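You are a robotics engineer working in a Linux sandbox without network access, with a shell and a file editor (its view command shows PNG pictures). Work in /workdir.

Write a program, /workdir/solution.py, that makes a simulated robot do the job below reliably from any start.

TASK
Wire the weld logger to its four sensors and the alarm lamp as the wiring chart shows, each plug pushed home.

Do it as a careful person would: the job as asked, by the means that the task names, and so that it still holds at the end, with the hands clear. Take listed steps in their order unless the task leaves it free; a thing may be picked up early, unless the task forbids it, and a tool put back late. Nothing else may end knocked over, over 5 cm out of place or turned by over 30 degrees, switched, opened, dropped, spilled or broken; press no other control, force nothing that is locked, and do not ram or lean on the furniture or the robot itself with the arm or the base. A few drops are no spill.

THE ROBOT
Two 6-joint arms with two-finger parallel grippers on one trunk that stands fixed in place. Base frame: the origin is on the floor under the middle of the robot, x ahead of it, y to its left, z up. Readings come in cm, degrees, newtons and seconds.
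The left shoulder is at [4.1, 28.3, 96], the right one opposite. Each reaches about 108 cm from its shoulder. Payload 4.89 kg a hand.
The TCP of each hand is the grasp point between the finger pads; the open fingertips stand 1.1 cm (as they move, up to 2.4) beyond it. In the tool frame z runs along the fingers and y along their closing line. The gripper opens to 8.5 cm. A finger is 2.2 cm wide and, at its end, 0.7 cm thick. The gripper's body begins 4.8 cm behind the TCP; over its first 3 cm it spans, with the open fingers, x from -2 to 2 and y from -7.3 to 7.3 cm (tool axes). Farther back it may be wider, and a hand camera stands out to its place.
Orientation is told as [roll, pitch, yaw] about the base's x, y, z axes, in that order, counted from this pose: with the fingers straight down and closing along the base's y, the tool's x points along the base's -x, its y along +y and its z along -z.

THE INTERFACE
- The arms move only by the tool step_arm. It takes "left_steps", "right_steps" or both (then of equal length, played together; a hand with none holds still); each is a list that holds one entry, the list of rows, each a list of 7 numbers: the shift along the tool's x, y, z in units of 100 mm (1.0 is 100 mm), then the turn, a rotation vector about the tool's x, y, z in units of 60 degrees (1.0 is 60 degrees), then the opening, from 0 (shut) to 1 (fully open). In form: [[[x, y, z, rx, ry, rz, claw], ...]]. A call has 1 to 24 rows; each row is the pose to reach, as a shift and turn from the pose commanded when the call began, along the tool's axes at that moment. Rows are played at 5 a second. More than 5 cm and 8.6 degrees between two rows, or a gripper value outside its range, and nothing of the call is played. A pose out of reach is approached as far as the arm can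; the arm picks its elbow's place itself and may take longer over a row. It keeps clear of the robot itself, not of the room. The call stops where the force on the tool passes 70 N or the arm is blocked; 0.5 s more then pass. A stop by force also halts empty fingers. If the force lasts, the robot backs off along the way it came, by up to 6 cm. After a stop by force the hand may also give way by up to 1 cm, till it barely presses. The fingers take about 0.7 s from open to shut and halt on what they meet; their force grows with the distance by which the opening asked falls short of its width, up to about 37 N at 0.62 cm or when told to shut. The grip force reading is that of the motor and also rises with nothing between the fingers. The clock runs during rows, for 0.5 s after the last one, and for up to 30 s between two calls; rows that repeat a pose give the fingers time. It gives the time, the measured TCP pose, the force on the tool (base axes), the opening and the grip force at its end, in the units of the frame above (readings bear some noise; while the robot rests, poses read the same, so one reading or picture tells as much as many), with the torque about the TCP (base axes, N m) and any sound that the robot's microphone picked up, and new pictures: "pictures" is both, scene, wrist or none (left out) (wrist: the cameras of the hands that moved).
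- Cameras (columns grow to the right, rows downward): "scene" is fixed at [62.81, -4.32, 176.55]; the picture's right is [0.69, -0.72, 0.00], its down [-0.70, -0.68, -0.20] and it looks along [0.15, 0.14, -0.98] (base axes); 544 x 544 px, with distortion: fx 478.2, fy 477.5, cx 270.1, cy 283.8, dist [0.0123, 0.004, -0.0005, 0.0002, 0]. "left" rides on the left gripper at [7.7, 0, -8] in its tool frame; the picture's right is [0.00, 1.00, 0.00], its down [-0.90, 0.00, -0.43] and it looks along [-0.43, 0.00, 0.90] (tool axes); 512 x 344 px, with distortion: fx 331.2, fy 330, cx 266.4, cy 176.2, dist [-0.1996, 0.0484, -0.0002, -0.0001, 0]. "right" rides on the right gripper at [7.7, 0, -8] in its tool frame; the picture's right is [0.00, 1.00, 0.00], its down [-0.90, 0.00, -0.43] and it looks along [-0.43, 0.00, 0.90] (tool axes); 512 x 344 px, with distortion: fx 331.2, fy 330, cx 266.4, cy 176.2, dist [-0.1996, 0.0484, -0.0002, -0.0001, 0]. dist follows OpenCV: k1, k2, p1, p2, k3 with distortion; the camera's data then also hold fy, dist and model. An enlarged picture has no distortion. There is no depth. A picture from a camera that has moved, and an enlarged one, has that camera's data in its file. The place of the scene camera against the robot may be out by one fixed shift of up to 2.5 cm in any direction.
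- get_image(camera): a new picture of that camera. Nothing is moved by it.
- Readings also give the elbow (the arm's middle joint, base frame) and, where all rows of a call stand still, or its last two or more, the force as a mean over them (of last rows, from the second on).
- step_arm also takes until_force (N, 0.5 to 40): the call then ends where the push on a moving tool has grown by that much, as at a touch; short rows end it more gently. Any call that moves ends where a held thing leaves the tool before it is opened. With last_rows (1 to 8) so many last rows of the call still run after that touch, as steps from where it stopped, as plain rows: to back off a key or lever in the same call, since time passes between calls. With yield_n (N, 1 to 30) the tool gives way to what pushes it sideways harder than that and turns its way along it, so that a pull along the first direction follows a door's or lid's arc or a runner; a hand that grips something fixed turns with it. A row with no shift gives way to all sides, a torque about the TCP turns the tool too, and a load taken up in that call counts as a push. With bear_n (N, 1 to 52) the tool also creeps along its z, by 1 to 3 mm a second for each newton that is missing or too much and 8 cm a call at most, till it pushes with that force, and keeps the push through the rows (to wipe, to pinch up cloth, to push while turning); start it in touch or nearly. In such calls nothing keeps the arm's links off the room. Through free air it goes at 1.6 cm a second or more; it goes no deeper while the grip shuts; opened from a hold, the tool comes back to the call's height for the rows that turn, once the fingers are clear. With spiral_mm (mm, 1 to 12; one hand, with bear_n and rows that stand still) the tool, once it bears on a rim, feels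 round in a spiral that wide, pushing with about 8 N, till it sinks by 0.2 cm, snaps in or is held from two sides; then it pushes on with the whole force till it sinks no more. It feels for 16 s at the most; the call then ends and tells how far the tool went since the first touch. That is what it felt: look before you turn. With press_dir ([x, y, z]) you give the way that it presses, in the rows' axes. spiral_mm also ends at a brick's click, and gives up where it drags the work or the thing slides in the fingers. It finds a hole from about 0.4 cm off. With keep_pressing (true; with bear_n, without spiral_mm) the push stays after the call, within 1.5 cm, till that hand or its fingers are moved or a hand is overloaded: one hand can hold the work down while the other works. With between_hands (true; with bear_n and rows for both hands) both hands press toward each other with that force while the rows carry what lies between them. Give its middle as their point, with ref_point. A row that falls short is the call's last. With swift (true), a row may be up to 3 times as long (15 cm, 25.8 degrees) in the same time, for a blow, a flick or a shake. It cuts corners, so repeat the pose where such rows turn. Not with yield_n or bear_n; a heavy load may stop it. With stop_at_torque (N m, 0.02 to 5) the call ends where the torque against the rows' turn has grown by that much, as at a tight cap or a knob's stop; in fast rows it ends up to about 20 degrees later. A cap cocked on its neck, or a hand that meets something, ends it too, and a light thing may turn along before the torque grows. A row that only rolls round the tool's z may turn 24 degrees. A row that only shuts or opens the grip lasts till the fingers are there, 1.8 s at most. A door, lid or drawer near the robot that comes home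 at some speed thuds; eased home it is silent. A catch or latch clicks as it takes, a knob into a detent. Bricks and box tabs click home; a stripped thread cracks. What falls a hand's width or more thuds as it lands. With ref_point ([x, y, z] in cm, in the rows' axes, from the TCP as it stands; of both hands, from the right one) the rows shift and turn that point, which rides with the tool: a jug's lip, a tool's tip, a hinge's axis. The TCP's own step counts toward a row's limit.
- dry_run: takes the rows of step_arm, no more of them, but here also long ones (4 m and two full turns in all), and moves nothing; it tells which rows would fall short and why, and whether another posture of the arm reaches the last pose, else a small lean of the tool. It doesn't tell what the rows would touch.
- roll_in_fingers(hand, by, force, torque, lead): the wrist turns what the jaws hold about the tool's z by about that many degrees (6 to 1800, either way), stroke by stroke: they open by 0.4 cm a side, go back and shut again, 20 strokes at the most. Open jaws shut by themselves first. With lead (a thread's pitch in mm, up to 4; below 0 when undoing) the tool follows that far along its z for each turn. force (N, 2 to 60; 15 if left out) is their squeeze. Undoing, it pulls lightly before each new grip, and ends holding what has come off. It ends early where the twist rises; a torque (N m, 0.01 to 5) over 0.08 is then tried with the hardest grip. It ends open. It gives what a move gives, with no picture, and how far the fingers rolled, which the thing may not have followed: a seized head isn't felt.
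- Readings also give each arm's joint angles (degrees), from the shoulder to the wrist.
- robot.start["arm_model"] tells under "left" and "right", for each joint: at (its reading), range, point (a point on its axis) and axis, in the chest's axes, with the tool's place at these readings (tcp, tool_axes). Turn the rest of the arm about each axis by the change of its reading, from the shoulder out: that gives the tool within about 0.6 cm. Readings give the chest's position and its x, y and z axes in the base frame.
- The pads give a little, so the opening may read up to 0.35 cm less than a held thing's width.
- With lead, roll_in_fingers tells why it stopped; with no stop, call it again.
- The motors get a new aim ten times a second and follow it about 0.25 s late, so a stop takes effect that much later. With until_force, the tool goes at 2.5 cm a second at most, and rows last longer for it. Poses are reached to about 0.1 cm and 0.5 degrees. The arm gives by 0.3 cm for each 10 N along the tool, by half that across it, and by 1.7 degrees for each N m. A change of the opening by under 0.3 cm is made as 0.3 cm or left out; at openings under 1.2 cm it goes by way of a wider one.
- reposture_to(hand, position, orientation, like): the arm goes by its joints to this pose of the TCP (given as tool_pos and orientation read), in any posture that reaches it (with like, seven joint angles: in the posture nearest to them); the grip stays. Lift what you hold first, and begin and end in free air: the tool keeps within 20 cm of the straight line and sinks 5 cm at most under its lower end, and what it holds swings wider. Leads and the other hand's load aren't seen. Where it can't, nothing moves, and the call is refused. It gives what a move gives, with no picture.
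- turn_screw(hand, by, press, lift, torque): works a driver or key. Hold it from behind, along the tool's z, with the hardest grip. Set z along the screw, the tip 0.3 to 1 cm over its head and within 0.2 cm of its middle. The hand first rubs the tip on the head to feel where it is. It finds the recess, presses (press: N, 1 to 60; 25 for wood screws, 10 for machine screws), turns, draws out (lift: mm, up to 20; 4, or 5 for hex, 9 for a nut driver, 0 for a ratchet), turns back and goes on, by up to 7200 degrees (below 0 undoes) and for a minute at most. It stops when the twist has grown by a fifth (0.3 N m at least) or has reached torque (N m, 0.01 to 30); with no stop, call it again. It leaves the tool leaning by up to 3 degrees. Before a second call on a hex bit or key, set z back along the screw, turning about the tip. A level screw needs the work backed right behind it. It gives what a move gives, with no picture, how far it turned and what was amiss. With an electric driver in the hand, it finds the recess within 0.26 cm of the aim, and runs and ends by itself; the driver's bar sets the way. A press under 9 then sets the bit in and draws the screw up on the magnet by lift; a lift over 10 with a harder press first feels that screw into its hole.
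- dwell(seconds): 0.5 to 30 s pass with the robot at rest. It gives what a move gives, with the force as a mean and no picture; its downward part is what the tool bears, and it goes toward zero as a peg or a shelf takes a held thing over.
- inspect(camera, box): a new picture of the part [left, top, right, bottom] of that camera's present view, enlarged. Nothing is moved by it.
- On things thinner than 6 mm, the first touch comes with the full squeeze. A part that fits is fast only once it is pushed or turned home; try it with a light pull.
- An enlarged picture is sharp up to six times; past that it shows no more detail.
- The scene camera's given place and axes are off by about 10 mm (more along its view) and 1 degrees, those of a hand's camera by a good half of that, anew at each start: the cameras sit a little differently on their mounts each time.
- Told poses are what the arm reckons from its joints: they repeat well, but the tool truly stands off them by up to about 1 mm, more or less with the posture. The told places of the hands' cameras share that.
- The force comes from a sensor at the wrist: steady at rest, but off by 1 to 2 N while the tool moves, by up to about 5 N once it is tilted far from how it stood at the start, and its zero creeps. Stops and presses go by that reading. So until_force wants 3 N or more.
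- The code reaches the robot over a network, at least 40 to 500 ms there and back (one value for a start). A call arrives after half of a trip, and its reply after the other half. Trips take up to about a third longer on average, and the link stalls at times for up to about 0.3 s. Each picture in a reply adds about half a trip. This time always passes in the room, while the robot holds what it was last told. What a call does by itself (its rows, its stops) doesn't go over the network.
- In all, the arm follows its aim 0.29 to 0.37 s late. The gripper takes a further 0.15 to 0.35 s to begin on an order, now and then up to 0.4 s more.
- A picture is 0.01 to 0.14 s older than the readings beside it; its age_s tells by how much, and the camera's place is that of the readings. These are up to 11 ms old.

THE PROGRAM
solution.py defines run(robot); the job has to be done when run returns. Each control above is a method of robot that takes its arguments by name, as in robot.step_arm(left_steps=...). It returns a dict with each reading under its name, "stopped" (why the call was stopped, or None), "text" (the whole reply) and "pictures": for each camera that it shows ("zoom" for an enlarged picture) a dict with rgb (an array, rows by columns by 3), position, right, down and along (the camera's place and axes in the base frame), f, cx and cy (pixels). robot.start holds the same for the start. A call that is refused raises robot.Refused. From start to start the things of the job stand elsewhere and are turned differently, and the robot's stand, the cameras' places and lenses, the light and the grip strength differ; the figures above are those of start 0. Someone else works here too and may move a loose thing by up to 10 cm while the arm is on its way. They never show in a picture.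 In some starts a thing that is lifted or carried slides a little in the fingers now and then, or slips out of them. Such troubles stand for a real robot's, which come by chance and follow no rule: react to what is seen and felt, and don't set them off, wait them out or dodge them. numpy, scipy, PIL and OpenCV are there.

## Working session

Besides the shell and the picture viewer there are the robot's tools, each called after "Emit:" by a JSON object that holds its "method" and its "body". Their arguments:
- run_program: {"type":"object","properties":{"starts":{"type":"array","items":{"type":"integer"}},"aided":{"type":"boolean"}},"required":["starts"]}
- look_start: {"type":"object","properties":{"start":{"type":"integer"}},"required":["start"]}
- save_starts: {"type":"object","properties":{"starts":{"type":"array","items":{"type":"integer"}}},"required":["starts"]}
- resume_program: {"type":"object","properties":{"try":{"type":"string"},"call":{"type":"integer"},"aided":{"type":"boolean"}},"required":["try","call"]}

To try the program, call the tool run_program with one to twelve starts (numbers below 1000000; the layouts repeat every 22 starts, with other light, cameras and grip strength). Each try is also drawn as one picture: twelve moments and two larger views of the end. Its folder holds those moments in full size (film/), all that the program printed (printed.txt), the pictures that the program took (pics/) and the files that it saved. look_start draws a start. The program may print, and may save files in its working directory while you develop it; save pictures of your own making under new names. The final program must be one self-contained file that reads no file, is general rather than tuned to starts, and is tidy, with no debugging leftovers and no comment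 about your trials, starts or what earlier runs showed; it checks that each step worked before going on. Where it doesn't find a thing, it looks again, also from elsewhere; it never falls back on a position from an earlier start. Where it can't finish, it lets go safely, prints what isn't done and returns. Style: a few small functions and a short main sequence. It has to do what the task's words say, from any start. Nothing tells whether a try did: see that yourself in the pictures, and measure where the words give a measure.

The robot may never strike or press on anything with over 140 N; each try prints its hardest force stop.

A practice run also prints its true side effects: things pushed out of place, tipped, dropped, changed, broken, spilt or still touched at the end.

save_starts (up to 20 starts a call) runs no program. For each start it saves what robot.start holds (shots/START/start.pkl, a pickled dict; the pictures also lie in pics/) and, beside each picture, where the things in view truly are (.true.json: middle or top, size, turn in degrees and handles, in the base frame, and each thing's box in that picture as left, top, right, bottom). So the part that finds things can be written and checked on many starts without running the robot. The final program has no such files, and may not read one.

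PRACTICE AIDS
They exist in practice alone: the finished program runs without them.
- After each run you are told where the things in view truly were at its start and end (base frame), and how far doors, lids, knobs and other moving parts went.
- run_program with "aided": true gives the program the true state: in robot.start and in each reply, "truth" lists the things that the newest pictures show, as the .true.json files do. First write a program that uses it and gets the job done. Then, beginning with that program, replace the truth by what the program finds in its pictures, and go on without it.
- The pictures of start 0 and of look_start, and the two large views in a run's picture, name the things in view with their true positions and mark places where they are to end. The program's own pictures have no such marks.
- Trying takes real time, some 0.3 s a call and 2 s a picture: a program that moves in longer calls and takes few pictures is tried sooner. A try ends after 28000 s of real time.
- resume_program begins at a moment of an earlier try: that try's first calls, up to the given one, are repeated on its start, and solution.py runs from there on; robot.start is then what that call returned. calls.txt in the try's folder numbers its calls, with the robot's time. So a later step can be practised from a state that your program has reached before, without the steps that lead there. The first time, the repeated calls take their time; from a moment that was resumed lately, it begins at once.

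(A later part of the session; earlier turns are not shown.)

```bash
cd /workdir/dev; cat p4_job.py
```

```text
# ---------------------------------------------------------------- looking

# Where the two hands look from: before the row, the left hand's and the right hand's way left.
VIEWPOINTS = [(17, 21, -17), (13, 13, -25), (20, 40, -36), (13, 29, -9), (27, 21, -17)]


class Job:
    """What is known of the bench: the row, the plugs that are home, and the holds tried."""

    def __init__(self, robot):
        self.hands = left, right = Hand(robot, "left"), Hand(robot, "right")
        left.other, right.other = right, left
        self.row, self.home, self.tried, self.views = None, {}, [], []

    def open_sockets(self, colour):
        return [name for lead, *ends in CHART for name in ends if lead == colour and name not in self.home]

    def seated_plug(self, name):
        return Plug(self.home[name], self.row.socket(name) - NOSE * self.row.inward, self.row.inward, 1)

    def parked(self, hand):
        return (42.0, 48.0 * hand.sign, 104.0), np.zeros(3)

    def move_both(self, hand, stop, other_stop):
        """Bring both hands, open, to their stops; one that is in the other's way goes first."""
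        hand.opening = hand.other.opening = FULL_OPENING
        for mover, goal, other_goal in ((hand.other, other_stop, stop), (hand, stop, other_stop)):
            if mover.sign * (mover.place[1] - other_goal[0][1]) < 22:
                mover.move(goal, settle=0)
        hand.move(stop, settle=2, other_to=other_stop)

    def move_alone(self, hand, place, angles):
        self.move_both(hand, (place, angles), self.parked(hand.other))


def close_ups(job):
    """Pictures of the sockets from both hands, from several sides, as (side, picture) pairs."""
    for hand in job.hands:
        for before, left, z, yaw, tilt in ((9, 24, 85, 0, 22), (7, 24, 87, 40, 15), (6, 15, 86, 0, 3),
                                           (8, 12, 87, -40, 18), (10, 4, 85, 0, 28)):
            place = job.row.point(before, left * hand.sign + 2, z)
            job.move_alone(hand, place, (job.row.yaw + yaw * hand.sign, tilt, 0))
            yield hand.side, hand.view().picture


def find_row(job):
    """Find the sockets, and learn from them how each hand's camera truly sits; False if they don't show."""
    pictures = []
    for x, y in ((72, 19), (76, 26), (68, 16)):
        job.move_both(job.hands[0], *(((x, y * hand.sign - 4, 90), (0, 22, 0)) for hand in job.hands))
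        pictures += [(hand.side, hand.view().picture) for hand in job.hands]
        score, job.row = guess_row(pictures)
        if score < 0.35:
            continue
        pictures += close_ups(job)
        row, mounts = guess_row(pictures)[1], {hand.side: np.zeros(6) for hand in job.hands}
        for reach in (2.4, 2.4, 1.0, 0.3):
            row, mounts, agreeing = adjust(pictures, row, mounts, reach)
        if agreeing >= 1.2 * len(pictures):
            job.row = row
            for hand in job.hands:
                hand.mount = mounts[hand.side]
            return True
    return False


def loose_plugs(job, view):
    """The plugs in a view that lie on the bench and still have a socket to go to."""
    plugs = []
    for colour, _, _ in CHART:
        seated = [job.seated_plug(name).centre for name, lead in job.home.items() if lead == colour]
        least = 0.33 if seated or colour == "white" else 0.22
        for plug in find_plugs(view, colour, job.row, least) if len(seated) < 2 else ():
            sight = unit(plug.centre - view.origin)
            if all(np.linalg.norm(np.cross(centre - view.origin, sight)) > 1.5 for centre in seated):
                plugs.append(plug)
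    return plugs


def bench_view(job, hand):
    """A view from above the bench; the first one tells what hue the bench has in this camera."""
    view = hand.view()
    if hand.bench_hue is None:
        spots = grid(np.arange(8, 26, 0.5), np.arange(-15, 15, 0.5) + 19 * hand.sign)
        points = job.row.point(spots[:, :1], spots[:, 1:], BENCH_Z)
        hue = [np.median(view.sample(name, points)) for name in ("redness", "blueness")]
        view.bench_hue = hand.bench_hue = np.array(hue)
    return view


def survey(job, viewpoints):
    """Look over the bench with both hands: the loose plugs, each with the view that shows it best."""
    shown, job.views, angles = {}, [], (job.row.yaw, -4, 0)
    for before, *lefts in viewpoints:
        job.move_both(job.hands[0], *((job.row.point(before, aside, 103), angles) for aside in lefts))
        job.views += [bench_view(job, hand) for hand in job.hands]
        for view in job.views[-2:]:
            for plug in loose_plugs(job, view):
                aside = abs((plug.centre - view.origin) @ job.row.left)
                plug = plug._replace(score=plug.score - aside / 300)
                shown[plug.score] = plug, view
        plugs = []
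        for colour, _, _ in CHART:
            own = distinct(plug for plug, _ in shown.values() if plug.colour == colour)
            plugs += own[:len(job.open_sockets(colour))]
        if sum(plug.score > 0.28 for plug in plugs) + len(job.home) == len(SOCKETS):
            break
    return [shown[plug.score] for plug in plugs]


def look_at_seats(job, tolerance):
    """Strike off the plugs that have left their sockets, and tell which ones stand out or askew."""
    row, offsets = job.row, {}
    ways = np.array([-row.inward, row.left, UP])
    for hand, left, names in ((job.hands[0], 32, ("CURRENT", "VOLTAGE")), (job.hands[0], 12, ("GAS FLOW", "A")),
                              (job.hands[1], -2, "BCDE"), (job.hands[1], -22, ("WIRE SPEED", "ALARM"))):
        job.move_alone(hand, row.point(5, left, 89), (row.yaw, 8, 0))
        for name in filter(job.home.get, names):
            plug = job.seated_plug(name)
            view = hand.enlarged(plug.centre)
            seen = fit_outline(view, plug, ways, (0.6, 0.2, 0, 0), (25, 9, 1, 1))
            if seen.score < 0.3 or find_ring(view, row.socket(name), row.left, 0.3) is not None:
                del job.home[name]
            else:
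                offsets[hand, name] = ways[:2] @ (seen.centre - plug.centre)
    usual_out, usual_aside = np.median(list(offsets.values()) or [(0, 0)], 0)
    return [seat for seat, (out, aside) in offsets.items()
            if max(out - usual_out, abs(aside - usual_aside)) > tolerance]


# ---------------------------------------------------------------- choosing

def socket_costs(job, plug, loose):
    """A cost for each socket that the plug may go to.

    Its lead would hang over what lies before the socket, and drags its other end if it goes nose first."""
    row = job.row
    before, left, _ = row.local(np.reshape([other.centre for other in loose], (-1, 3)))
    costs, names = {}, job.open_sockets(plug.colour)
    for name in names:
        beneath = (1.2 * ramp(before, 16, 8) + 4 * ramp(before, 9, 6)) * ramp(abs(left - SOCKETS[name]), 11, 7)
        forward = ((row.socket(name) - plug.centre) @ row.left) * (plug.axis @ row.left)
        costs[name] = beneath.sum() + (len(names) - 1) * 4 * ramp(forward, -5, 10)
    return costs


def repeat_cost(job, hold):
    """Holds like those that have failed at this spot cost more."""
    total = 0
    for old in (old for old in job.tried if old.plug.colour == hold.plug.colour):
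        gap, moved = np.linalg.norm([old.place - hold.place, old.plug.centre - hold.plug.centre], axis=1)
        total += (1 + (old.widths == hold.widths) + 2 * (gap < 0.4)) * (moved < 1.2)
        total += 3 * ramp(gap, 7, 2) * (old.widths == hold.widths == ON_LEAD and moved < 4)
    return total


def cheapest(job, holds):
    holds = [hold._replace(cost=hold.cost + repeat_cost(job, hold)) for hold in holds if hold.cost < np.inf]
    return min(holds, key=lambda hold: hold.cost, default=None)


def obstacles(job, loose):
    """The spines of the loose plugs, of those that are home, and of their leads' first stretch."""
    seated = [job.seated_plug(name) for name in job.home]
    leads = [plug._replace(centre=plug.centre - 3 * plug.axis) for plug in seated]
    return np.reshape([plug_spine(plug) for plug in loose + seated + leads], (-1, 3))


def lead_cover(job, colour, before):
    """The points of a line along the bench that this lead covers."""
    points = job.row.point(before, np.arange(-60, 70, 0.2)[:, None], LEAD_Z)
    return points[np.max([view.sample("soft " + colour, points) for view in job.views], 0) > 0.6]


def overhang(job, plug):
    """From 0 to 1, how far a lead that is plugged in nowhere has gone over the bench's edge."""
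    at_edge = lead_cover(job, plug.colour, BENCH_DEPTH - 0.8)
    on_bench = np.linalg.norm(at_edge - plug.centre, axis=1).min(initial=LEAD_LENGTH)
    return ramp(on_bench, 28, 12) * (len(job.open_sockets(plug.colour)) == 2)


def plug_holds(job, hands, plug, view, loose):
    """All ways to take the plug itself."""
    loose = [other for other in loose if axis_gap(other, plug) > 1.0]
    others, sockets = obstacles(job, loose), socket_costs(job, plug, loose)
    sockets = {name: cost - min(sockets.values()) for name, cost in sockets.items()}
    doubt, slip = 6 * ramp(plug.score, 0.35, 0.15), 5 * overhang(job, plug)
    return [hold._replace(cost=hold.cost + doubt + slip * (hold.widths == ON_ENDS)) for hand in hands
            for hold in (*side_holds(hand, view, job.row, plug, others, sockets),
                         *end_holds(hand, view, job.row, plug, others))]


def holds_along(job, plug, course, loose):
    others = obstacles(job, loose)
    return [hold for hand in job.hands for hold in lead_holds(hand, job.views, job.row, plug, course, others)]


def lost_end(job, name):
    """Follow the lead from a socket to where it ends or hangs over the edge: the course from there back."""
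    row, colour = job.row, job.home[name]
    tail = row.socket(name) + (TAIL - NOSE) * row.inward
    eye = min((view.origin for view in job.views), key=lambda eye: abs((eye - tail) @ row.left))
    start = eye + (tail - eye) * (eye[2] - LEAD_Z) / (eye[2] - SOCKET_Z)
    course = follow_lead(job.views, row, colour, start, -row.inward, LEAD_LENGTH + 8)
    if row.local(course[-1])[0] > BENCH_DEPTH - 1.5:
        for point in lead_cover(job, colour, BENCH_DEPTH - 1):
            if np.linalg.norm(course - point, axis=1).min() > 1.2:
                back = follow_lead(job.views, row, colour, point, row.inward, 40, course)
                return (back if len(back) > 8 else course)[::-1]
    return course[::-1]


def lead_of(job, plug):
    """The course of a plug's lead from its tail; it is surest followed from the end that is home."""
    course = np.zeros((0, 3))
    for name in (name for name, colour in job.home.items() if colour == plug.colour):
        course = lost_end(job, name)
        gaps = np.linalg.norm(course[:24] - plug.centre, axis=1)
        if gaps.min() < 1.5:
            return course[gaps.argmin() + 5:]
    tail = plug.centre + TAIL * plug.axis
    return follow_lead(job.views, job.row, plug.colour, tail, -plug.axis, 42, passed=course[-50:])


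def best_hold(job, plug, view, loose):
    """The cheapest way to move this plug on, or None."""
    holds = plug_holds(job, job.hands, plug, view, loose)
    if not (best := cheapest(job, holds)) or best.cost > 2.8:
        best = cheapest(job, holds + holds_along(job, plug, lead_of(job, plug), loose))
    return best


def hold_on_lost(job, name, loose):
    """The cheapest way to get at the unseen plug whose lead comes from this socket, or None."""
    row, course = job.row, lost_end(job, name)
    if len(course) < 12:
        return None
    plug = Plug(job.home[name], course[0] + 0.45 * UP, unit(course[0] - course[4]), 0)
    if row.local(course[0])[0] < BENCH_DEPTH - 1.5:
        return cheapest(job, holds_along(job, plug, course[6:], loose + [plug]))
    hand = min(job.hands, key=lambda hand: abs(course[0, 1] - 25 * hand.sign))
    depth = max(LEAD_LENGTH - len(course) / 2 - 13, 5)
    place = row.point(BENCH_DEPTH + 1.5, row.local(course[0] + 2 * plug.axis)[1], BENCH_Z - depth)
    return cheapest(job, (Hold(4 + abs(out), hand, plug, place - out * row.inward, np.array([row.yaw, 36, 0]),
                               FULL_OPENING, ON_LEAD) for out in (0, 1.8, -1.8)))


def free_leads(job, loose):
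    """For each lead that is plugged in nowhere: its gap to the bench's edge, and how far left it runs."""
    leads = {}
    for colour, _, _ in CHART:
        courses = [(plug.centre, *lead_of(job, plug)) for plug in loose
                   if plug.colour == colour and colour not in job.home.values()]
        if courses:
            before, left, _ = job.row.local(np.vstack(courses))
            leads[colour] = BENCH_DEPTH - before.max(), left
    return leads


def risk(job, plug, leads):
    """How much can go wrong while a plug waits: it may get shut in, or its lead go over the edge."""
    before = job.row.local(plug.centre)[0]
    total = 5 * ramp(before, 8, 4) + 4 * ramp(before, 20, 0) + 3 * ramp(before, 17, 26)
    if plug.colour in leads:
        total += 7 * ramp(leads[plug.colour][0], 7, 0) + 9 * overhang(job, plug)
    return total


def sweep_cost(hold, leads):
    """A lead swings toward the edge as it is plugged in, and may push a free one that lies there over it."""
    exposed = {colour: ramp(gap, 14, 5) for colour, (gap, left) in leads.items()
               if colour == hold.plug.colour or abs(left - SOCKETS[hold.target]).min() < 25}
    return 7 * (max(exposed.values(), default=0) - exposed.get(hold.plug.colour, 0))


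def choose(job, sightings):
    """The hold to try next: cheap ones, and those on plugs at risk, go first."""
    def urgency(hold):
        harm = min(socket_costs(job, hold.plug, loose).values()) + sweep_cost(hold, leads) if hold.target else 0
        return hold.cost + harm - risk(job, hold.plug, leads)

    loose = [plug for plug, _ in sightings]
    leads = free_leads(job, loose)
    holds = [best_hold(job, plug, view, loose) for plug, view in sightings]
    holds += [hold_on_lost(job, name, loose) for name, colour in job.home.items()
              if job.open_sockets(colour) and all(plug.colour != colour for plug in loose)]
    return min(filter(None, holds), key=urgency, default=None)


def view_from_above(job, hold, point):
    for tilt in (0, 10, 20):
        angles = np.array([hold.angles[0], tilt, hold.angles[2] / 2])
        place = point - tool_axes(angles) @ (2, 0, 16)
        if hold.hand.reach_to_spare(place, angles) > 0:
            break
    job.move_alone(hold.hand, place, angles)
    return hold.hand.view()


def look_at_plug(job, hold, loose):
    """Look at the plug from just above, and plan the hold anew from that picture."""
    plug, view = hold.plug, view_from_above(job, hold, hold.plug.centre)
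    seen = loose_plugs(job, view)
    near = [p for p in seen if p.colour == plug.colour and np.linalg.norm(p.centre - plug.centre) < 3]
    if not near:
        return None
    plug = min(near, key=lambda p: np.linalg.norm(p.centre - plug.centre) - 2 * p.score)
    others = [p for p in seen if p.score > 0.5 and view.sees(p.centre, 20)]
    others += [p for p in loose if all(axis_gap(p, q) > 1.0 for q in others + [hold.plug])]
    return cheapest(job, plug_holds(job, [hold.hand], plug, view, others))


def look_at_lead(job, hold, loose):
    """Look at the lead from just above, and plan the hold anew from that picture."""
    view, k = view_from_above(job, hold, hold.lead[-1]), max(len(hold.lead) - 8, 0)
    way = unit(hold.lead[k + 2] - hold.lead[k])
    course = np.vstack([hold.lead[:k], follow_lead([view], job.row, hold.plug.colour, hold.lead[k], way, 9)])
    return cheapest(job, lead_holds(hold.hand, [view], job.row, hold.plug, course, obstacles(job, loose), k + 2))


def drawn_along(hold, shifts):
    """How far the plug goes for each shift of the hand: a long lead only pulls."""
    if hold.lead is None:
        return shifts
    length, gaps = len(hold.lead) / 2 - TAIL, (hold.place + shifts - hold.plug.centre) * (1, 1, 0)
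    pulled = unit(gaps) * (np.linalg.norm(gaps, axis=1, keepdims=True) - length).clip(0)
    return shifts + (pulled - shifts) * ramp(length, 5, 10)


def free_spot(job, hold):
    """The hand's shift that brings the plug to a near spot with room all round."""
    row, plug = job.row, hold.plug
    spots = grid(np.arange(7.5, BENCH_DEPTH - 2, 0.7), np.arange(-24, 24.1, 0.7) + row.local(hold.place)[1])
    shifts = row.point(spots[:, :1], spots[:, 1:], hold.place[2]) - hold.place
    moves = drawn_along(hold, shifts)
    before, left, _ = row.local(plug.centre + moves)
    cost = 0.12 * np.linalg.norm(shifts, axis=1) + (abs(before - 14) - 4).clip(0) ** 2 / 6
    for weight, along, across in ((8, (-2.8, 3), (-1, 1)), (10, (-1.8, 1.2), (-2.2, 2.2)), (3, (-4, 4), (-3, 3))):
        points = patch(plug, along, across) + moves[:, None]
        clutter = np.max([view.sample("clutter", points) for view in job.views], 0)
        cost += weight * np.where(row.local(points)[0] > 0.4, clutter, 0.3).mean(1)
    for name, colour in job.home.items():
        cost += 3 * ramp(before, 13, 8) * ramp(abs(left - SOCKETS[name]), 7, 3)
        if colour == plug.colour:
            slack = LEAD_LENGTH - 5 - (0 if hold.lead is None else len(hold.lead) / 2)
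            cost += 2 * (np.linalg.norm(spots - (4.7, SOCKETS[name]), axis=1) - slack).clip(0)
    sockets = dict.fromkeys(job.open_sockets(plug.colour), 0)
    takers = [hand for hand in job.hands if best_socket(hand, row, sockets, TILT)[1]]
    for k in cost.argsort():
        above, angles = plug.centre + moves[k] + 6 * UP, (yaw_of(plug.axis), TILT, 0)
        if (hold.hand.reach_to_spare(hold.place + shifts[k] + 4 * UP, hold.angles) > 0
                and any(hand.reach_to_spare(above, angles) > 1.5 for hand in takers)):
            return shifts[k]
    return np.zeros(3)


# ---------------------------------------------------------------- handling

def has_plug(hand):
    return hand.width > 0.7


def has_anything(hand):
    return hand.width > ON_LEAD[0]


def let_go(hand, back=np.zeros(3)):
    hand.grip(hand.width + 1)
    hand.shift(3 * UP + 0.15 * back, (91 - hand.place[2]) * UP + back, step=2.2, settle=0)


def take(hold):
    """Come down on the plug and grip it: the hold as it came to be, or None.

    A grip with the mere fingertips will move a plug, but not push it home."""
    hand, fingers = hold.hand, tool_axes(hold.angles)[:, 2]
    way = unit(fingers - hold.plug.axis * (fingers @ hold.plug.axis))
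    hand.opening = hold.opening
    hand.move((hold.place - 10 * way, hold.angles), (hold.place - 6 * way, hold.angles), step=2.5)
    if hand.move((hold.place - 1.6 * way, hold.angles), step=0.7, settle=2, until_force=4.5):
        hand.move((hold.place, hold.angles), step=0.2, until_force=3.5)
    if (short := (hold.place - hand.place) @ way) < 0.7:
        if hold.widths == ON_ENDS:
            hand.pinch(3.45)
        else:
            hand.grip(0)
        if hold.widths[0] < hand.width < hold.widths[1]:
            return hold._replace(place=hand.place, target=hold.target if short < 0.4 else None)
        hand.grip(hold.opening)
    hand.shift(-4 * way, -14 * way, step=2, settle=0)
    return None


def carry(job, hand, place, angles, height):
    """Take a plug over the leads and clear of the devices; False if it snags or slips out."""
    def clear_of_row(point):
        return np.r_[(point - job.row.inward * max(8 - job.row.local(point)[0], 0))[:2], BENCH_Z + height]

    stops = (clear_of_row(hand.place), hand.angles), (clear_of_row(place), angles), (place, angles)
    return hand.move(*stops, step=3, settle=2, until_force=4.5) and has_anything(hand)


def lay_down(job, hold, shift):
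    """Put the held plug down as it lay, by `shift` from where it was taken."""
    hand, place = hold.hand, hold.place + shift
    if has_anything(hand):
        carry(job, hand, place + 1.5 * UP, hold.angles, max(6.5, hand.place[2] - BENCH_Z))
    if has_anything(hand):
        hand.shift((place[2] - hand.place[2]) * UP, step=0.3, until_force=3.5)
    let_go(hand)


def fish(job, hold):
    """Take a lead that hangs over the edge low down, and lay its plug on the bench."""
    hand, row = hold.hand, job.row
    outside = hold.place - 5 * row.inward
    above = np.r_[outside[:2], BENCH_Z + 20]
    job.move_alone(hand, above, hold.angles)
    if hand.move((outside, hold.angles), (hold.place, hold.angles), step=1, until_force=6):
        hand.grip(0)
    if not ON_LEAD[0] < hand.width < ON_BARREL[1]:
        hand.grip(FULL_OPENING)
    angles = np.array([row.yaw - 90 * hand.sign, TILT, 0])
    hand.move((np.r_[outside[:2], hand.place[2]], hold.angles), (above, hold.angles), (above, angles), step=3)
    if hand.width < ON_BARREL[1]:
        plug = hold.plug._replace(centre=hold.plug.centre + 7 * row.inward, axis=-row.inward)
        hold = hold._replace(plug=plug, place=plug.centre - 12 * plug.axis + 4 * UP, angles=angles)
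        lay_down(job, hold, free_spot(job, hold))


def seen_in_hand(hand, guess, face):
    """The plug as it truly lies in the fingers; a tip that rests on the face tells its distance."""
    view = hand.enlarged(guess.centre)
    sight, across = unit(guess.centre - view.origin), hand.axes[:, 1]
    directions = np.array([np.cross(sight, across), sight, across])
    seen = fit_outline(view, guess, directions, (1.6, 1.5, 0.24, 24), (33, 11, 5, 13))
    gap = (face - seen.centre - TIP * seen.axis) @ guess.axis
    return seen._replace(centre=seen.centre + sight * gap / (sight @ guess.axis) * (abs(gap) < 0.4))


def push_home(hand, row, place, angles):
    """Push the held plug straight in, firmly; True if it snaps home."""
    snaps = hand.heard.count("snap")
    hand.move((place + 1.5 * row.inward, angles), step=0.16, settle=0, until_force=22)
    return hand.heard.count("snap") > snaps and has_plug(hand)


def plug_in(job, hold, held):
    """Bring the plug, held just before its socket, home; after a miss, see how it lies and aim anew."""
    hand, row, socket = hold.hand, job.row, job.row.socket(hold.target)
    tilt, missed = hold.angles[1], False
    for _ in range(4):
        guess = hold.plug._replace(centre=hand.place + hand.axes @ held, axis=row.inward)
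        seen = seen_in_hand(hand, guess, socket)
        off = seen.centre + TIP * seen.axis - guess.centre - TIP * guess.axis
        rise = np.degrees(np.arcsin(seen.axis[2]))
        slid = seen.score > 0.58 and (abs(off[2]) > 0.25 or abs(rise) > 4 or np.linalg.norm(off) > 0.7)
        if slid or missed:
            held, tilt = held + (seen.centre - guess.centre) @ hand.axes * (1, 0, 1), tilt - rise
        held = held + (0, off @ hand.axes[:, 1], 0)
        place, angles = seat_pose(row, hold.target, held, np.clip(tilt, -2, 35))
        if seen.score < 0.45 or not has_plug(hand) or not -8 < tilt < 40:
            return False
        hand.move((place - 1.7 * row.inward, angles), step=0.4, settle=2)
        if push_home(hand, row, place, angles):
            return True
        missed = True
    return False


def wire(job, hold):
    """Take the held plug to its socket and plug it in, or else lay it down again."""
    hand, row = hold.hand, job.row
    held = (hold.plug.centre - hold.place) @ tool_axes(hold.angles) * (1, 0, 1)
    place, angles = seat_pose(row, hold.target, held, hold.angles[1])
    if not carry(job, hand, place - 2.6 * row.inward, angles, 9.5):
        lay_down(job, hold, 0)
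    elif plug_in(job, hold, held):
        job.home[hold.target] = hold.plug.colour
        let_go(hand, -4 * row.inward)
    else:
        lay_down(job, hold, free_spot(job, hold))


def press_again(job, hand, name):
    """Grip a plug that is in its socket, and push it right home."""
    plug, row = job.seated_plug(name), job.row
    place, angles = seat_pose(row, name, np.array([-0.2, 0, 1.9]), TILT)
    job.move_alone(hand, place + 12 * UP, angles)
    if take(Hold(0, hand, plug, place - 0.3 * row.inward, angles, 2.7, ON_BARREL)):
        push_home(hand, row, place, angles)
        let_go(hand, -4 * row.inward)


def advance(job):
    """Plug in a loose plug, or else move it to where it can be taken well; False if none is found."""
    for viewpoints in (VIEWPOINTS[:2], VIEWPOINTS[2:]):
        sightings = survey(job, viewpoints)
        if rough := choose(job, sightings):
            break
    else:
        return False
    if rough.place[2] < BENCH_Z:
        job.tried.append(rough)
        fish(job, rough)
        return True
    look = look_at_plug if rough.lead is None else look_at_lead
    hold = look(job, rough, [plug for plug, _ in sightings])
    worse = hold and hold.cost > rough.cost + 2.5 and not repeat_cost(job, hold)
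    job.tried.append(rough if worse else hold or rough)
    if hold and not worse and (hold := take(hold)):
        if hold.target:
            wire(job, hold)
        else:
            lay_down(job, hold, free_spot(job, hold))
    return True


def plug_in_loose(job):
    """Go on while plugs are loose; after a pop, see which one was pulled out."""
    while len(job.home) < len(SOCKETS) and len(job.tried) < 60:
        pops = job.hands[0].heard.count("pop")
        if not advance(job):
            return
        if job.hands[0].heard.count("pop") > pops:
            look_at_seats(job, np.inf)


def wire_all(job):
    """Plug in what is loose, press home what stands out, and tell the sockets where a plug still does.

    A lead that is moved tugs at its neighbours, so the first round counts every plug as standing out."""
    standing_out = []
    for tolerance in (-np.inf, 0.1, 0.14, 0.2):
        for hand, name in standing_out:
            press_again(job, hand, name)
        plug_in_loose(job)
        plugged_in = len(job.home)
        standing_out = look_at_seats(job, tolerance)
        if len(job.home) == plugged_in and not standing_out:
            break
    return [name for _, name in standing_out]


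def run(robot):
    job = Job(robot)
    doubtful = wire_all(job) if find_row(job) else []
    job.move_alone(job.hands[0], *job.parked(job.hands[0]))
    for name in SOCKETS:
        if name not in job.home or name in doubtful:
            print("Not done: no plug is seen to be home in", name)
```

```bash
cd /workdir; ls runs | tail -30; cat dev/show.py; cat dev/t_rank2.py; cat dev/resume.py; cat dev/dbg.py; cat dev/wrap.txt
```

```text
041_start260
041_start261
041_start262
041_start263
041_start264
041_start265
042_start265
042_start268
042_start269
042_start273
042_start274
042_start275
042_start277
042_start279
042_start283
042_start287
042_start291
042_start309
043_start266
043_start267
043_start270
043_start271
043_start272
043_start276
043_start278
043_start280
043_start281
043_start282
043_start284
043_start285
import sys,pickle,cv2; sys.path.insert(0,'/workdir/dev')
from mont import mont
d=pickle.load(open(f'/workdir/runs/{sys.argv[1]}/rec.pkl','rb')); ims=[]
def add(e):
    for c,p in (e['r'].get('pictures') or {}).items():
        im=p['rgb'][...,::-1].copy()
        if im.shape[0]>346: im=cv2.resize(im,None,fx=346/im.shape[0],fy=346/im.shape[0],interpolation=cv2.INTER_AREA)
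        cv2.putText(im,f"{e['n']} {e['fn']} {c}",(4,14),0,.5,(0,255,255),1); ims.append(im)
pics=[e for e in d['rec'] if e['r'].get('pictures')]
for a in sys.argv[2:]:
    if '-' in a:
        lo,hi=map(int,a.split('-'))
        for e in pics:
            if lo<=e['n']<=hi: add(e)
    elif a.isdigit(): add([e for e in pics if e['n']<=int(a)][-1])
    else:
        for e in pics:
            if a in (e['fn'],e['call']): add(e)
mont(ims[:12],3 if len(ims)!=4 else 2,'/workdir/v/a.png')
from t_choose import *
import re
def state(run,n):
    home={}; act=None
    for l in open(f'/workdir/runs/{run}/log.txt'):
        m=re.match(r'\[(\d+) t\d+\] survey',l)
        if m and int(m[1])>=n: return int(m[1]),home
        m=re.search(r'take: Hold\((\w+) (\w) (\w+) \[\s*(\S+)\s+([^\s\]]+)\s*\].* -> (.*) c',l)
        if m: act=m
        if 'plug_in: True' in l: home[act[6]]=act[3]
def setup(r,run,n):
    n,home=state(run,n); ns=[]
    while r.by[n]['fn']=='survey':
        if r.by[n]['r'].get('pictures'): ns.insert(0,n)
        n-=1
    S.JOBS.clear(); job=r.job(home); s=survey(r,job,ns); return job,s,ns
if __name__=='__main__':
  for a in sys.argv[1:]:
    run,n=a.split(':'); r=Rec(run); job,s,ns=setup(r,run,int(n)); loose=[p for p,_ in s]; print(run,ns,list(job.home))
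    rows=[]; leads=S.free_leads(job,loose)
    for p,v in s:
        h=S.best_hold(job,p,v,loose)
        if h:
            sc=S.socket_costs(job,p,loose); ho=min(sc.values()) if h.target else 0; sw=S.sweep_cost(h,leads) if h.target else 0
            rows.append((h.cost+ho+sw-S.risk(job,h.plug,leads),f"{'end' if h.widths[0]>3 else 'side' if h.widths[0]>1 else 'lead'} {p.colour} b{job.row.local(p.centre)[0]:.0f} l{job.row.local(p.centre)[1]:.0f} ->{h.target} c{h.cost:.1f} hung{ho:.1f} sweep{sw:.1f} risk{S.risk(job,p,leads):.1f} free{len(job.open_sockets(p.colour))-1}"))
    for u,t in sorted(rows)[:4]: print('   %.1f'%u,t)

def restore(robot, run, home=()):
    d = pickle.load(open(f'/workdir/runs/{run}/rec.pkl', 'rb'))
    for k in ('arm_model', 'chest position', 'pictures'): robot.start[k] = d['start'][k]
    job = Job(robot); job.row = Row(*d['row'])
    for h in job.hands:
        h.mount = d['mounts'][h.side]; h.bench_hue = d['hues'][h.side]
        h.first_pose = Hand(type('R', (), dict(start=d['start'])), h.side).first_pose
    job.home = {n: c for c, *e in CHART for n in e if n in home}
    return job


# ---- development only
import pickle, time, sys
np.set_printoptions(precision=2, suppress=True, linewidth=200)
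SNAP = False; T = [0]; REC = []; CUR = ['']; NC = [0]; LINES = []
def _say(*a):
    LINES.append(' '.join(str(x) for x in a))
def _fmt(x):
    if isinstance(x, Hold): return f"Hold({'end' if x.widths[0]>3 else 'side' if x.widths[0]>1 else 'fish' if x.lead is None else 'lead%d' % (len(x.lead)/2)} {x.hand.side[0]} {x.plug.colour} {x.plug.centre[:2].round(1)} sc{x.plug.score:.2f} ang{x.angles.round(0)} w{x.opening:.1f} s{(x.place-x.plug.centre)@x.plug.axis:.1f} z{x.place[2]:.2f} -> {x.target} c{x.cost:.1f})"
    if isinstance(x, Plug): return f"{x.colour[0]}({x.centre[0]:.1f},{x.centre[1]:.1f},{x.centre[2]:.1f},{yaw_of(x.axis):.0f},{x.score:.2f})"
    if isinstance(x, (View, Hand)): return ''
    if isinstance(x, (list, tuple)): return ' '.join(_fmt(y) for y in x)
    if isinstance(x, float): return '%.2f' % x
    return str(x)
def _wrap(name):
    if name not in globals(): return
    f = globals()[name]
    def g(*a, **k):
        old = CUR[0]; CUR[0] = name; t = time.process_time()
        r = f(*a, **k); CUR[0] = old
        _say(f"[{NC[0]} t{T[0]:.0f}] {name}: {_fmt(r)}" + (f" cpu{time.process_time()-t:.0f}" if time.process_time()-t > 3 else ''))
        if name == 'take' and r is None: _say('   width', [e['r'].get(a[0].hand.side+'_width') for e in REC[-4:]], 'z', [e['r'].get(a[0].hand.side+'_tool_pos',[0,0,0])[2] for e in REC[-4:]])
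        if name == 'look_at_seats': _say(list(a[0].home))
        if name == 'find_row': _say(a[0].row.pose, [h.mount for h in a[0].hands])
        if name in ('take', 'plug_in') and SNAP: a[-1].hand.view()
        return r
    globals()[name] = g
for _n in WRAP: _wrap(_n)
class _Spy:
    def __init__(s, robot): s._r = robot; s.start = robot.start; s.Refused = robot.Refused
    def __getattr__(s, n):
        f = getattr(s._r, n)
        def g(**k):
            NC[0] += 1
            r = f(**k)
            T[0] = r.get('t', T[0])
            heard = [l for l in r['text'].splitlines() if 'heard' in l]
            side = 'left' if 'left_steps' in k else 'right'
            if r.get('stopped') or heard: _say(f"   [{NC[0]}] {CUR[0]} {n} stop={str(r.get('stopped'))[11:75]} {heard} p={r.get(side+'_tool_pos')} f={r.get(side+'_force')} w={r.get(side+'_width')}")
            REC.append(dict(n=NC[0], fn=CUR[0], call=n, side=k.get('camera', side), opts={a: b for a, b in k.items() if 'steps' not in a}, r=r))
            return r
        return g
_run = run; JOBS = []
_init = Job.__init__
def _i(s, robot): _init(s, robot); JOBS.append(s)
Job.__init__ = _i
def run(robot):
    try: _run(_Spy(robot))
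    finally:
        j = JOBS[0]
        open('log.txt', 'w').write('\n'.join(LINES) + '\n')
        pickle.dump(dict(rec=REC, start=robot.start, row=j.row.pose if j.row else None, mounts={h.side: h.mount for h in j.hands}, hues={h.side: h.bench_hue for h in j.hands}), open('rec.pkl', 'wb'))
        print('home', len(j.home), 'calls', NC[0])

_fit = fit_outline
def fit_outline(*a):
    r = _fit(*a); g = a[1]
    _say('   outline tip', r.centre + TIP * r.axis - g.centre - TIP * g.axis, 'rise %.1f sc %.2f' % (np.degrees(np.arcsin(r.axis[2])), r.score))
    return r
find_row survey choose look_at_plug look_at_lead fish take carry free_spot lay_down is_fast plug_in look_at_seats press_again
```

```bash
cd /workdir; ls runs/043_start276 | head -30; grep -n "" runs/043_start276/log.txt | sed -n 1,140p | cut -c1-220
```

```text
calls.txt
film
film.png
log.txt
pics
printed.txt
rec.pkl
solution.py
1:[23 t37] find_row: True cpu33
2:[85.85 -4.48 -0.07] [array([-0.21, -0.19, -0.36, -0.3 ,  0.02, -0.11]), array([ 0.16, -0.22,  0.35,  0.06,  0.08, -0.24])]
3:[26 t71] survey: g(79.4,7.1,74.8,-96,0.60)  g(83.3,6.5,74.8,-96,0.57)  r(61.9,2.2,74.8,-85,0.56)  r(65.9,2.5,74.8,-84,0.55)  b(69.0,15.1,74.8,-73,0.76)  b(72.7,16.4,74.8,-70,0.72)  w(75.5,-12.1,74.8,101,0.76)  w(79.4,-
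4:[26 t71] choose: Hold(side l red [61.9  2.2] sc0.56 ang[-85.  12.   0.] w3.1 s-0.7 z76.51 -> CURRENT c0.0) cpu4
5:[29 t83] look_at_plug: Hold(side l red [61.9  2.4] sc0.77 ang[-84.  12.   0.] w3.1 s-0.7 z76.51 -> CURRENT c0.0)
6:[33 t94] take: Hold(side l red [61.9  2.4] sc0.77 ang[-84.  12.   0.] w3.1 s-0.7 z76.58 -> CURRENT c0.0)
7:[34 t113] carry: True
8:   outline tip [0.08 0.06 0.01] rise 0.4 sc 0.77
9:   [37] plug_in step_arm stop=row 17 (left hand): the force on the tool changed by as much as  ['heard: snap'] p=[83.38, 32.01, 79.42] f=[-1.7, -0.7, 1.7] w=1.48
10:[37 t120] plug_in: True
11:[42 t128] survey: g(83.3,6.5,74.8,-96,0.60)  g(79.4,7.0,74.8,-95,0.58)  r(58.9,7.5,74.8,-81,0.62)  b(68.9,15.1,74.8,-73,0.75)  b(72.7,16.4,74.8,-70,0.72)  w(79.4,-11.2,74.8,102,0.76)  w(75.6,-12.1,74.8,101,0.74)  y(70
12:[42 t128] choose: Hold(side l blue [72.7 16.4] sc0.72 ang[-70.  12.   0.] w3.1 s-0.7 z76.51 -> VOLTAGE c0.3)
13:[44 t136] look_at_plug: Hold(side l blue [72.7 16.6] sc0.83 ang[-70.  12.   0.] w3.1 s-1.2 z76.51 -> VOLTAGE c0.1)
14:[48 t147] take: Hold(side l blue [72.7 16.6] sc0.83 ang[-70.  12.   0.] w3.1 s-1.2 z76.59 -> VOLTAGE c0.1)
15:[49 t156] carry: True
16:   outline tip [0.04 0.06 0.05] rise -0.5 sc 0.61
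17:   [52] plug_in step_arm stop=row 17 (left hand): the force on the tool changed by as much as  ['heard: snap'] p=[82.87, 22.51, 79.42] f=[-0.6, 0.2, -1.8] w=1.48
18:[52 t163] plug_in: True
19:[57 t170] survey: g(79.4,7.1,74.8,-96,0.59)  g(83.4,6.5,74.8,-96,0.58)  r(58.9,7.5,74.8,-81,0.62)  b(69.0,14.4,74.8,-67,0.72)  w(79.4,-11.2,74.8,101,0.77)  w(75.6,-12.0,74.8,102,0.74)  y(66.1,-12.8,74.8,87,0.55)  y(70
20:[57 t170] choose: Hold(end l green [83.4  6.5] sc0.58 ang[-6.  8.  7.] w6.4 s0.9 z76.75 -> None c3.2)
21:[59 t178] look_at_plug: Hold(end l green [83.4  6.6] sc0.83 ang[-6.  8.  7.] w6.4 s0.9 z76.75 -> None c3.2)
22:[63 t189] take: Hold(end l green [83.4  6.6] sc0.83 ang[-6.  8.  7.] w6.4 s1.0 z76.99 -> None c3.2)
23:[63 t189] free_spot: [-8.15 -0.19  0.  ]
24:[64 t195] carry: True
25:[67 t202] lay_down: None
26:[70 t205] survey: g(75.3,6.1,74.8,-109,0.61)  g(79.4,7.0,74.8,-96,0.58)  r(58.9,7.5,74.8,-81,0.62)  b(69.1,14.4,74.8,-66,0.73)  w(75.5,-12.0,74.8,101,0.75)  w(79.4,-11.1,74.8,101,0.72)  y(66.1,-12.7,74.8,87,0.55)  y(7
27:[70 t205] choose: Hold(end l white [ 79.4 -11.1] sc0.72 ang[11.  8. -7.] w6.4 s0.9 z76.75 -> None c3.7)
28:[73 t214] look_at_plug: Hold(end l white [ 79.5 -11.1] sc0.84 ang[11.  8. -7.] w6.4 s0.9 z76.75 -> None c3.6)
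29:[77 t226] take: Hold(end l white [ 79.5 -11.1] sc0.84 ang[11.  8. -7.] w6.4 s0.9 z76.99 -> None c3.6)
30:[77 t226] free_spot: [-4.2   5.41  0.  ]
31:[78 t232] carry: True
32:   [79] lay_down step_arm stop=row 6 (left hand): the force on the tool changed by as much as w [] p=[74.98, -4.91, 77.37] f=[0.5, 0.1, 1.0] w=4.4
33:[81 t239] lay_down: None
34:[85 t244] survey: g(75.3,6.1,74.8,-110,0.63)  g(79.3,7.0,74.8,-96,0.59)  r(58.8,7.5,74.8,-81,0.62)  b(69.1,14.4,74.8,-66,0.72)  w(75.3,-5.8,74.8,104,0.72)  w(70.7,-8.4,74.8,102,0.71)  y(66.1,-12.8,74.8,87,0.56)  y(70.
35:[85 t244] choose: Hold(side r white [75.3 -5.8] sc0.72 ang[104.  12.   0.] w3.1 s-0.7 z76.51 -> ALARM c0.1)
36:[88 t255] look_at_plug: Hold(side r white [75.4 -5.9] sc0.86 ang[103.  12.   0.] w3.1 s-0.7 z76.51 -> ALARM c0.0)
37:   [91] take step_arm stop=row 10 (right hand): the force on the tool changed by as much as [] p=[75.55, -6.53, 76.52] f=[-0.3, 0.4, 1.2] w=3.08
38:[92 t266] take: Hold(side r white [75.4 -5.9] sc0.86 ang[103.  12.   0.] w3.1 s-0.7 z76.60 -> ALARM c0.0)
39:[93 t282] carry: True
40:   outline tip [-0.19 -0.05  0.04] rise -1.6 sc 0.72
41:   [96] plug_in step_arm stop=row 18 (right hand): the force on the tool changed by as much as ['heard: snap'] p=[83.47, -31.44, 79.44] f=[-1.7, 0.1, 2.4] w=1.48
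42:[96 t289] plug_in: True
43:[101 t297] survey: g(75.3,6.1,74.8,-109,0.62)  g(79.3,7.1,74.8,-97,0.58)  r(58.8,7.5,74.8,-81,0.62)  b(69.1,14.4,74.8,-66,0.72)  w(73.2,-20.8,74.8,90,0.81)  y(70.1,-12.9,74.8,88,0.57)  y(66.1,-12.8,74.8,87,0.55) 
44:[101 t297] choose: Hold(side r yellow [ 66.1 -12.8] sc0.55 ang[87. 12.  0.] w3.1 s-0.7 z76.51 -> WIRE SPEED c0.0)
45:[103 t304] look_at_plug: Hold(side r yellow [ 66.2 -12.8] sc0.70 ang[88. 12.  0.] w3.1 s-0.7 z76.51 -> WIRE SPEED c0.0)
46:[107 t315] take: Hold(side r yellow [ 66.2 -12.8] sc0.70 ang[88. 12.  0.] w3.1 s-0.7 z76.61 -> WIRE SPEED c0.0)
47:[108 t326] carry: True
48:   outline tip [-0.12 -0.03  0.  ] rise -0.7 sc 0.69
49:   [111] plug_in step_arm stop=row 19 (right hand): the force on the tool changed by as much as ['heard: snap'] p=[83.45, -21.94, 79.45] f=[-2.1, -0.4, 0.5] w=1.48
50:[111 t334] plug_in: True
51:[116 t342] survey: g(75.3,6.2,74.8,-109,0.60)  g(79.3,7.1,74.8,-97,0.57)  r(58.9,7.5,74.8,-81,0.62)  b(69.1,14.4,74.8,-66,0.74)  w(73.2,-20.9,74.8,90,0.80)  y(70.2,-12.3,74.8,91,0.56) 
52:[116 t342] choose: Hold(side r white [ 73.2 -20.9] sc0.80 ang[90. 12.  0.] w3.1 s-0.7 z76.51 -> C c0.1)
53:[118 t348] look_at_plug: Hold(side r white [ 73.3 -20.9] sc0.85 ang[91. 12.  0.] w3.1 s-0.7 z76.51 -> C c0.0)
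54:[122 t359] take: Hold(side r white [ 73.3 -20.9] sc0.85 ang[91. 12.  0.] w3.1 s-0.7 z76.59 -> C c0.0)
55:[123 t372] carry: True
56:   outline tip [-0.27  0.    0.07] rise -1.3 sc 0.75
57:   [126] plug_in step_arm stop=row 19 (right hand): the force on the tool changed by as much as ['heard: snap'] p=[83.5, -4.44, 79.43] f=[-1.5, 0.3, 1.4] w=1.48
58:[126 t379] plug_in: True
59:[132 t389] survey: g(75.3,6.2,74.8,-109,0.58)  g(79.3,7.1,74.8,-95,0.55)  r(58.9,7.5,74.8,-81,0.64)  b(69.1,14.4,74.8,-66,0.73)  y(75.9,-7.9,74.8,65,0.41) 
60:[132 t389] choose: Hold(side r yellow [75.9 -7.9] sc0.41 ang[65. 12.  0.] w2.7 s-0.7 z76.55 -> E c0.2)
61:[134 t395] look_at_plug: Hold(side r yellow [76.  -8.2] sc0.69 ang[66. 12.  0.] w3.1 s-0.7 z76.51 -> E c0.1)
62:[138 t406] take: Hold(side r yellow [76.  -8.2] sc0.69 ang[66. 12.  0.] w3.1 s-0.6 z76.58 -> E c0.1)
63:[139 t414] carry: True
64:   outline tip [ 0.21 -0.03  0.01] rise 0.3 sc 0.67
65:   [142] plug_in step_arm stop=row 17 (right hand): the force on the tool changed by as much as ['heard: snap'] p=[83.26, -12.45, 79.42] f=[-1.0, 0.5, 1.5] w=1.48
66:[142 t421] plug_in: True
67:[147 t428] survey: g(75.3,6.1,74.8,-109,0.60)  g(79.3,7.0,74.8,-96,0.59)  r(58.8,7.5,74.8,-81,0.62)  b(69.0,14.4,74.8,-66,0.74) 
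68:[147 t428] choose: Hold(side r blue [69.  14.4] sc0.74 ang[-66.  12.   0.] w3.1 s-0.7 z76.51 -> D c0.0)
69:[150 t437] look_at_plug: Hold(side r blue [69.  14.5] sc0.84 ang[-66.  12.   0.] w3.1 s-0.7 z76.51 -> D c0.0)
70:[154 t448] take: Hold(side r blue [69.  14.5] sc0.84 ang[-66.  12.   0.] w3.1 s-0.7 z76.59 -> D c0.0)
71:[155 t464] carry: True
72:   outline tip [ 0.05 -0.02  0.03] rise -0.3 sc 0.65
73:   [158] plug_in step_arm stop=row 17 (right hand): the force on the tool changed by as much as ['heard: snap'] p=[83.37, -8.42, 79.46] f=[-3.2, -0.6, 0.7] w=1.48
74:[158 t471] plug_in: True
75:[166 t482] survey: g(79.3,7.0,74.8,-96,0.67)  g(75.3,6.1,74.8,-109,0.65) 
76:[166 t482] choose: Hold(fish l red [58.2 32.5] sc0.00 ang[-0. 36.  0.] w8.5 s2.1 z56.00 -> None c4.0)
77:[173 t520] fish: None
78:[179 t526] survey: g(75.3,6.1,74.8,-109,0.66)  g(79.3,7.0,74.8,-97,0.65) 
79:[179 t526] choose: Hold(side l green [79.3  7. ] sc0.65 ang[-97.   4.   7.] w2.2 s-0.4 z76.67 -> GAS FLOW c1.0)
80:[181 t532] look_at_plug: Hold(side l green [79.4  7.2] sc0.78 ang[-98.   4.   7.] w2.2 s-0.4 z76.67 -> GAS FLOW c1.0)
81:[185 t543] take: Hold(side l green [79.4  7.2] sc0.78 ang[-98.   4.   7.] w2.2 s-0.4 z76.63 -> GAS FLOW c1.0)
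82:[186 t552] carry: True
83:   outline tip [ 0.13  0.1  -0.05] rise 0.2 sc 0.73
84:   [189] plug_in step_arm stop=row 18 (left hand): the force on the tool changed by as much as  ['heard: snap'] p=[83.64, 12.98, 79.45] f=[-1.1, 0.8, 1.2] w=1.48
85:[189 t559] plug_in: True
86:[197 t570] survey: g(70.4,3.3,74.8,-101,0.69) 
87:[197 t570] choose: Hold(side l green [70.4  3.3] sc0.69 ang[-101.   12.    0.] w3.1 s-0.7 z76.51 -> A c0.0)
88:[199 t575] look_at_plug: Hold(side l green [70.5  3.4] sc0.81 ang[-101.   12.    0.] w3.1 s-0.7 z76.51 -> A c0.0)
89:[203 t586] take: Hold(side l green [70.5  3.4] sc0.81 ang[-101.   12.    0.] w3.1 s-0.7 z76.60 -> A c0.0)
90:[204 t595] carry: True
91:   outline tip [-0.01  0.08 -0.  ] rise -1.2 sc 0.62
92:   [207] plug_in step_arm stop=row 17 (left hand): the force on the tool changed by as much as  ['heard: snap'] p=[83.38, 3.49, 79.44] f=[-2.0, 3.0, 0.5] w=1.48
93:[207 t602] plug_in: True
94:[215 t612] survey: 
95:[215 t612] choose: Hold(fish l red [58.2 32.5] sc0.00 ang[-0. 36.  0.] w8.5 s3.6 z56.00 -> None c10.8)
96:[222 t650] fish: None
97:[228 t656] survey: 
98:[228 t656] choose: Hold(fish l red [58.2 32.5] sc0.00 ang[-0. 36.  0.] w8.5 s0.5 z56.00 -> None c14.8)
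99:[235 t694] fish: None
100:[241 t701] survey: 
101:[241 t701] choose: Hold(fish l red [58.2 32.5] sc0.00 ang[-0. 36.  0.] w8.5 s2.1 z56.00 -> None c21.0)
102:[248 t737] fish: None
103:[254 t744] survey: 
104:[254 t744] choose: Hold(fish l red [58.2 32.5] sc0.00 ang[-0. 36.  0.] w8.5 s0.5 z56.00 -> None c26.8)
105:[261 t782] fish: None
106:[267 t788] survey: 
107:[267 t788] choose: Hold(fish l red [58.5 32.1] sc0.00 ang[-0. 36.  0.] w8.5 s3.9 z55.50 -> None c28.7)
108:[274 t826] fish: None
109:[280 t833] survey: 
110:[280 t833] choose: Hold(fish l red [58.5 32.1] sc0.00 ang[-0. 36.  0.] w8.5 s0.6 z55.50 -> None c33.8)
111:[287 t870] fish: None
112:[293 t877] survey: 
113:[293 t877] choose: Hold(fish l red [58.2 32.5] sc0.00 ang[-0. 36.  0.] w8.5 s3.6 z56.00 -> None c39.9)
114:[300 t914] fish: None
115:[306 t921] survey: 
116:[306 t921] choose: Hold(fish l red [58.2 32.5] sc0.00 ang[-0. 36.  0.] w8.5 s0.5 z56.00 -> None c46.9)
117:[313 t958] fish: None
118:[319 t965] survey: 
119:[319 t965] choose: Hold(fish l red [58.2 32.5] sc0.00 ang[-0. 36.  0.] w8.5 s3.6 z56.00 -> None c50.9)
120:[326 t1002] fish: None
121:[332 t1009] survey: 
122:[332 t1009] choose: Hold(fish l red [58.2 32.5] sc0.00 ang[-0. 36.  0.] w8.5 s0.5 z56.00 -> None c57.9)
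123:[339 t1046] fish: None
124:[345 t1053] survey: 
125:[345 t1053] choose: Hold(fish l red [58.5 32.1] sc0.00 ang[-0. 36.  0.] w8.5 s3.9 z55.50 -> None c57.8)
126:[352 t1090] fish: None
127:[358 t1097] survey: 
128:[358 t1097] choose: Hold(fish l red [58.5 32.1] sc0.00 ang[-0. 36.  0.] w8.5 s0.6 z55.50 -> None c62.9)
129:[365 t1135] fish: None
130:[371 t1142] survey: 
131:[371 t1142] choose: Hold(fish l red [58.2 32.5] sc0.00 ang[-0. 36.  0.] w8.5 s3.6 z56.00 -> None c70.9)
132:[378 t1179] fish: None
133:[384 t1186] survey: 
134:[384 t1186] choose: Hold(fish l red [58.5 32.1] sc0.00 ang[-0. 36.  0.] w8.5 s0.6 z55.50 -> None c73.8)
135:[391 t1223] fish: None
136:[397 t1230] survey: 
137:[397 t1230] choose: Hold(fish l red [58.2 32.5] sc0.00 ang[-0. 36.  0.] w8.5 s3.6 z56.00 -> None c81.9)
138:[404 t1267] fish: None
139:[410 t1273] survey: 
140:[410 t1273] choose: Hold(fish l red [58.5 32.1] sc0.00 ang[-0. 36.  0.] w8.5 s3.9 z55.50 -> None c82.9)
```

```bash
cd /workdir; python3 dev/show.py 043_start276 208-215; cat dev/t_choose.py; cat dev/rec.py | head -60; python3 - <<'E'
import pickle
d=pickle.load(open('/workdir/runs/043_start276/rec.pkl','rb'))
for e in d['rec']:
    if 205<=e['n']<=216: print(e['n'],e['fn'],e['call'],e['side'],list((e['r'].get('pictures') or {})))
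E
```

```text
from rec import *
import time
def survey(r,job,ns):
    job.views=[r.view(n) for n in ns]; shown={}
    for v in job.views:
        for p in S.loose_plugs(job,v):
            p=p._replace(score=p.score-abs((p.centre-v.origin)@job.row.left)/300); shown[p.score]=p,v
    out=[]
    for c,_,_ in S.CHART:
        out+=S.distinct(p for p,_ in shown.values() if p.colour==c)[:len(job.open_sockets(c))]
    return [shown[p.score] for p in out]
if __name__=='__main__':
  ims=[]
  allh=set(S.SOCKETS)
  for run,ns,home in (('014_start33',(25,26),()),('014_start33',(151,152),allh-{'B','D','CURRENT','VOLTAGE'}),('014_start40',(25,26),()),('014_start40',(124,125),('C','A','CURRENT','VOLTAGE','WIRE SPEED')),('014_start40',(178,179),allh-{'ALARM','GAS FLOW'}),('015_start4',(15,16),('CURRENT','WIRE SPEED'))):
    r=Rec(run); ns=[n for n in range(ns[0]-3,ns[1]+1) if r.by[n]['r'].get('pictures') and r.by[n]['fn']=='survey'][-2:]
    job=r.job(home); s=survey(r,job,ns); loose=[p for p,_ in s]; print(run,ns); t=time.time()
    holds=[S.best_hold(job,p,v,loose) for p,v in s]+[S.hold_on_lost(job,n,loose) for n,c in job.home.items() if len(job.open_sockets(c))==1 and (len(home)>4 or c=='yellow') and c in('white','green','yellow')]
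    for h in filter(None,holds):
        if h.cost>2.5 or S.risk(job,h.plug)>4: print('  ',S._fmt(h),'risk %.1f'%S.risk(job,h.plug), S.free_spot(job,h) if not h.target else '')
    print('  =>',S._fmt(S.choose(job,s)),round(time.time()-t,1))
    ims+=[draw(v,*[np.vstack([h.lead,h.lead[-1]+np.linspace(0,1,8)[:,None]*S.free_spot(job,h)]) for h in holds if h and h.lead is not None]) for v in job.views if 'start40' in run and home]
  mont(ims,2,'/workdir/v/a.png')
import sys,pickle,cv2,numpy as np
sys.path.insert(0,'/workdir'); sys.path.insert(0,'/workdir/dev')
from mont import mont
import solution as S
class Rec:
    def __init__(s,run):
        s.d=d=pickle.load(open(f'/workdir/runs/{run}/rec.pkl','rb')); s.row=S.Row(*d['row']); s.by={e['n']:e for e in d['rec']}
    def view(s,n):
        e=s.by[n]; (c,p),=e['r']['pictures'].items(); side=e['side']
        return S.View(p,s.d['mounts'][side],s.d['hues'][side])
    def job(s,home=()):
        j=S.Job(type('R',(),dict(start=s.d['start']))); j.row=s.row
        for h in j.hands: h.mount=s.d['mounts'][h.side]; h.bench_hue=s.d['hues'][h.side]
        j.home={n:c for c,*e in S.CHART for n in e if n in home}
        return j
def draw(view,*sets):
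    im=view.picture['rgb'][...,::-1].copy()
    for k,pts in enumerate(sets):
        for q in view.project(np.reshape(pts,(-1,3))): cv2.circle(im,tuple(map(int,np.round(q))),1,[(255,0,255),(0,255,255),(255,255,0),(0,0,0),(0,128,255)][k%5],-1)
    return im
205 plug_in inspect left ['zoom']
206 plug_in step_arm left []
207 plug_in step_arm left []
208  step_arm left []
209  step_arm left []
210 survey step_arm left []
211 survey get_image left ['left']
212 survey get_image right ['right']
213 survey step_arm left []
214 survey get_image left ['left']
215 survey get_image right ['right']
216 fish step_arm left []
```

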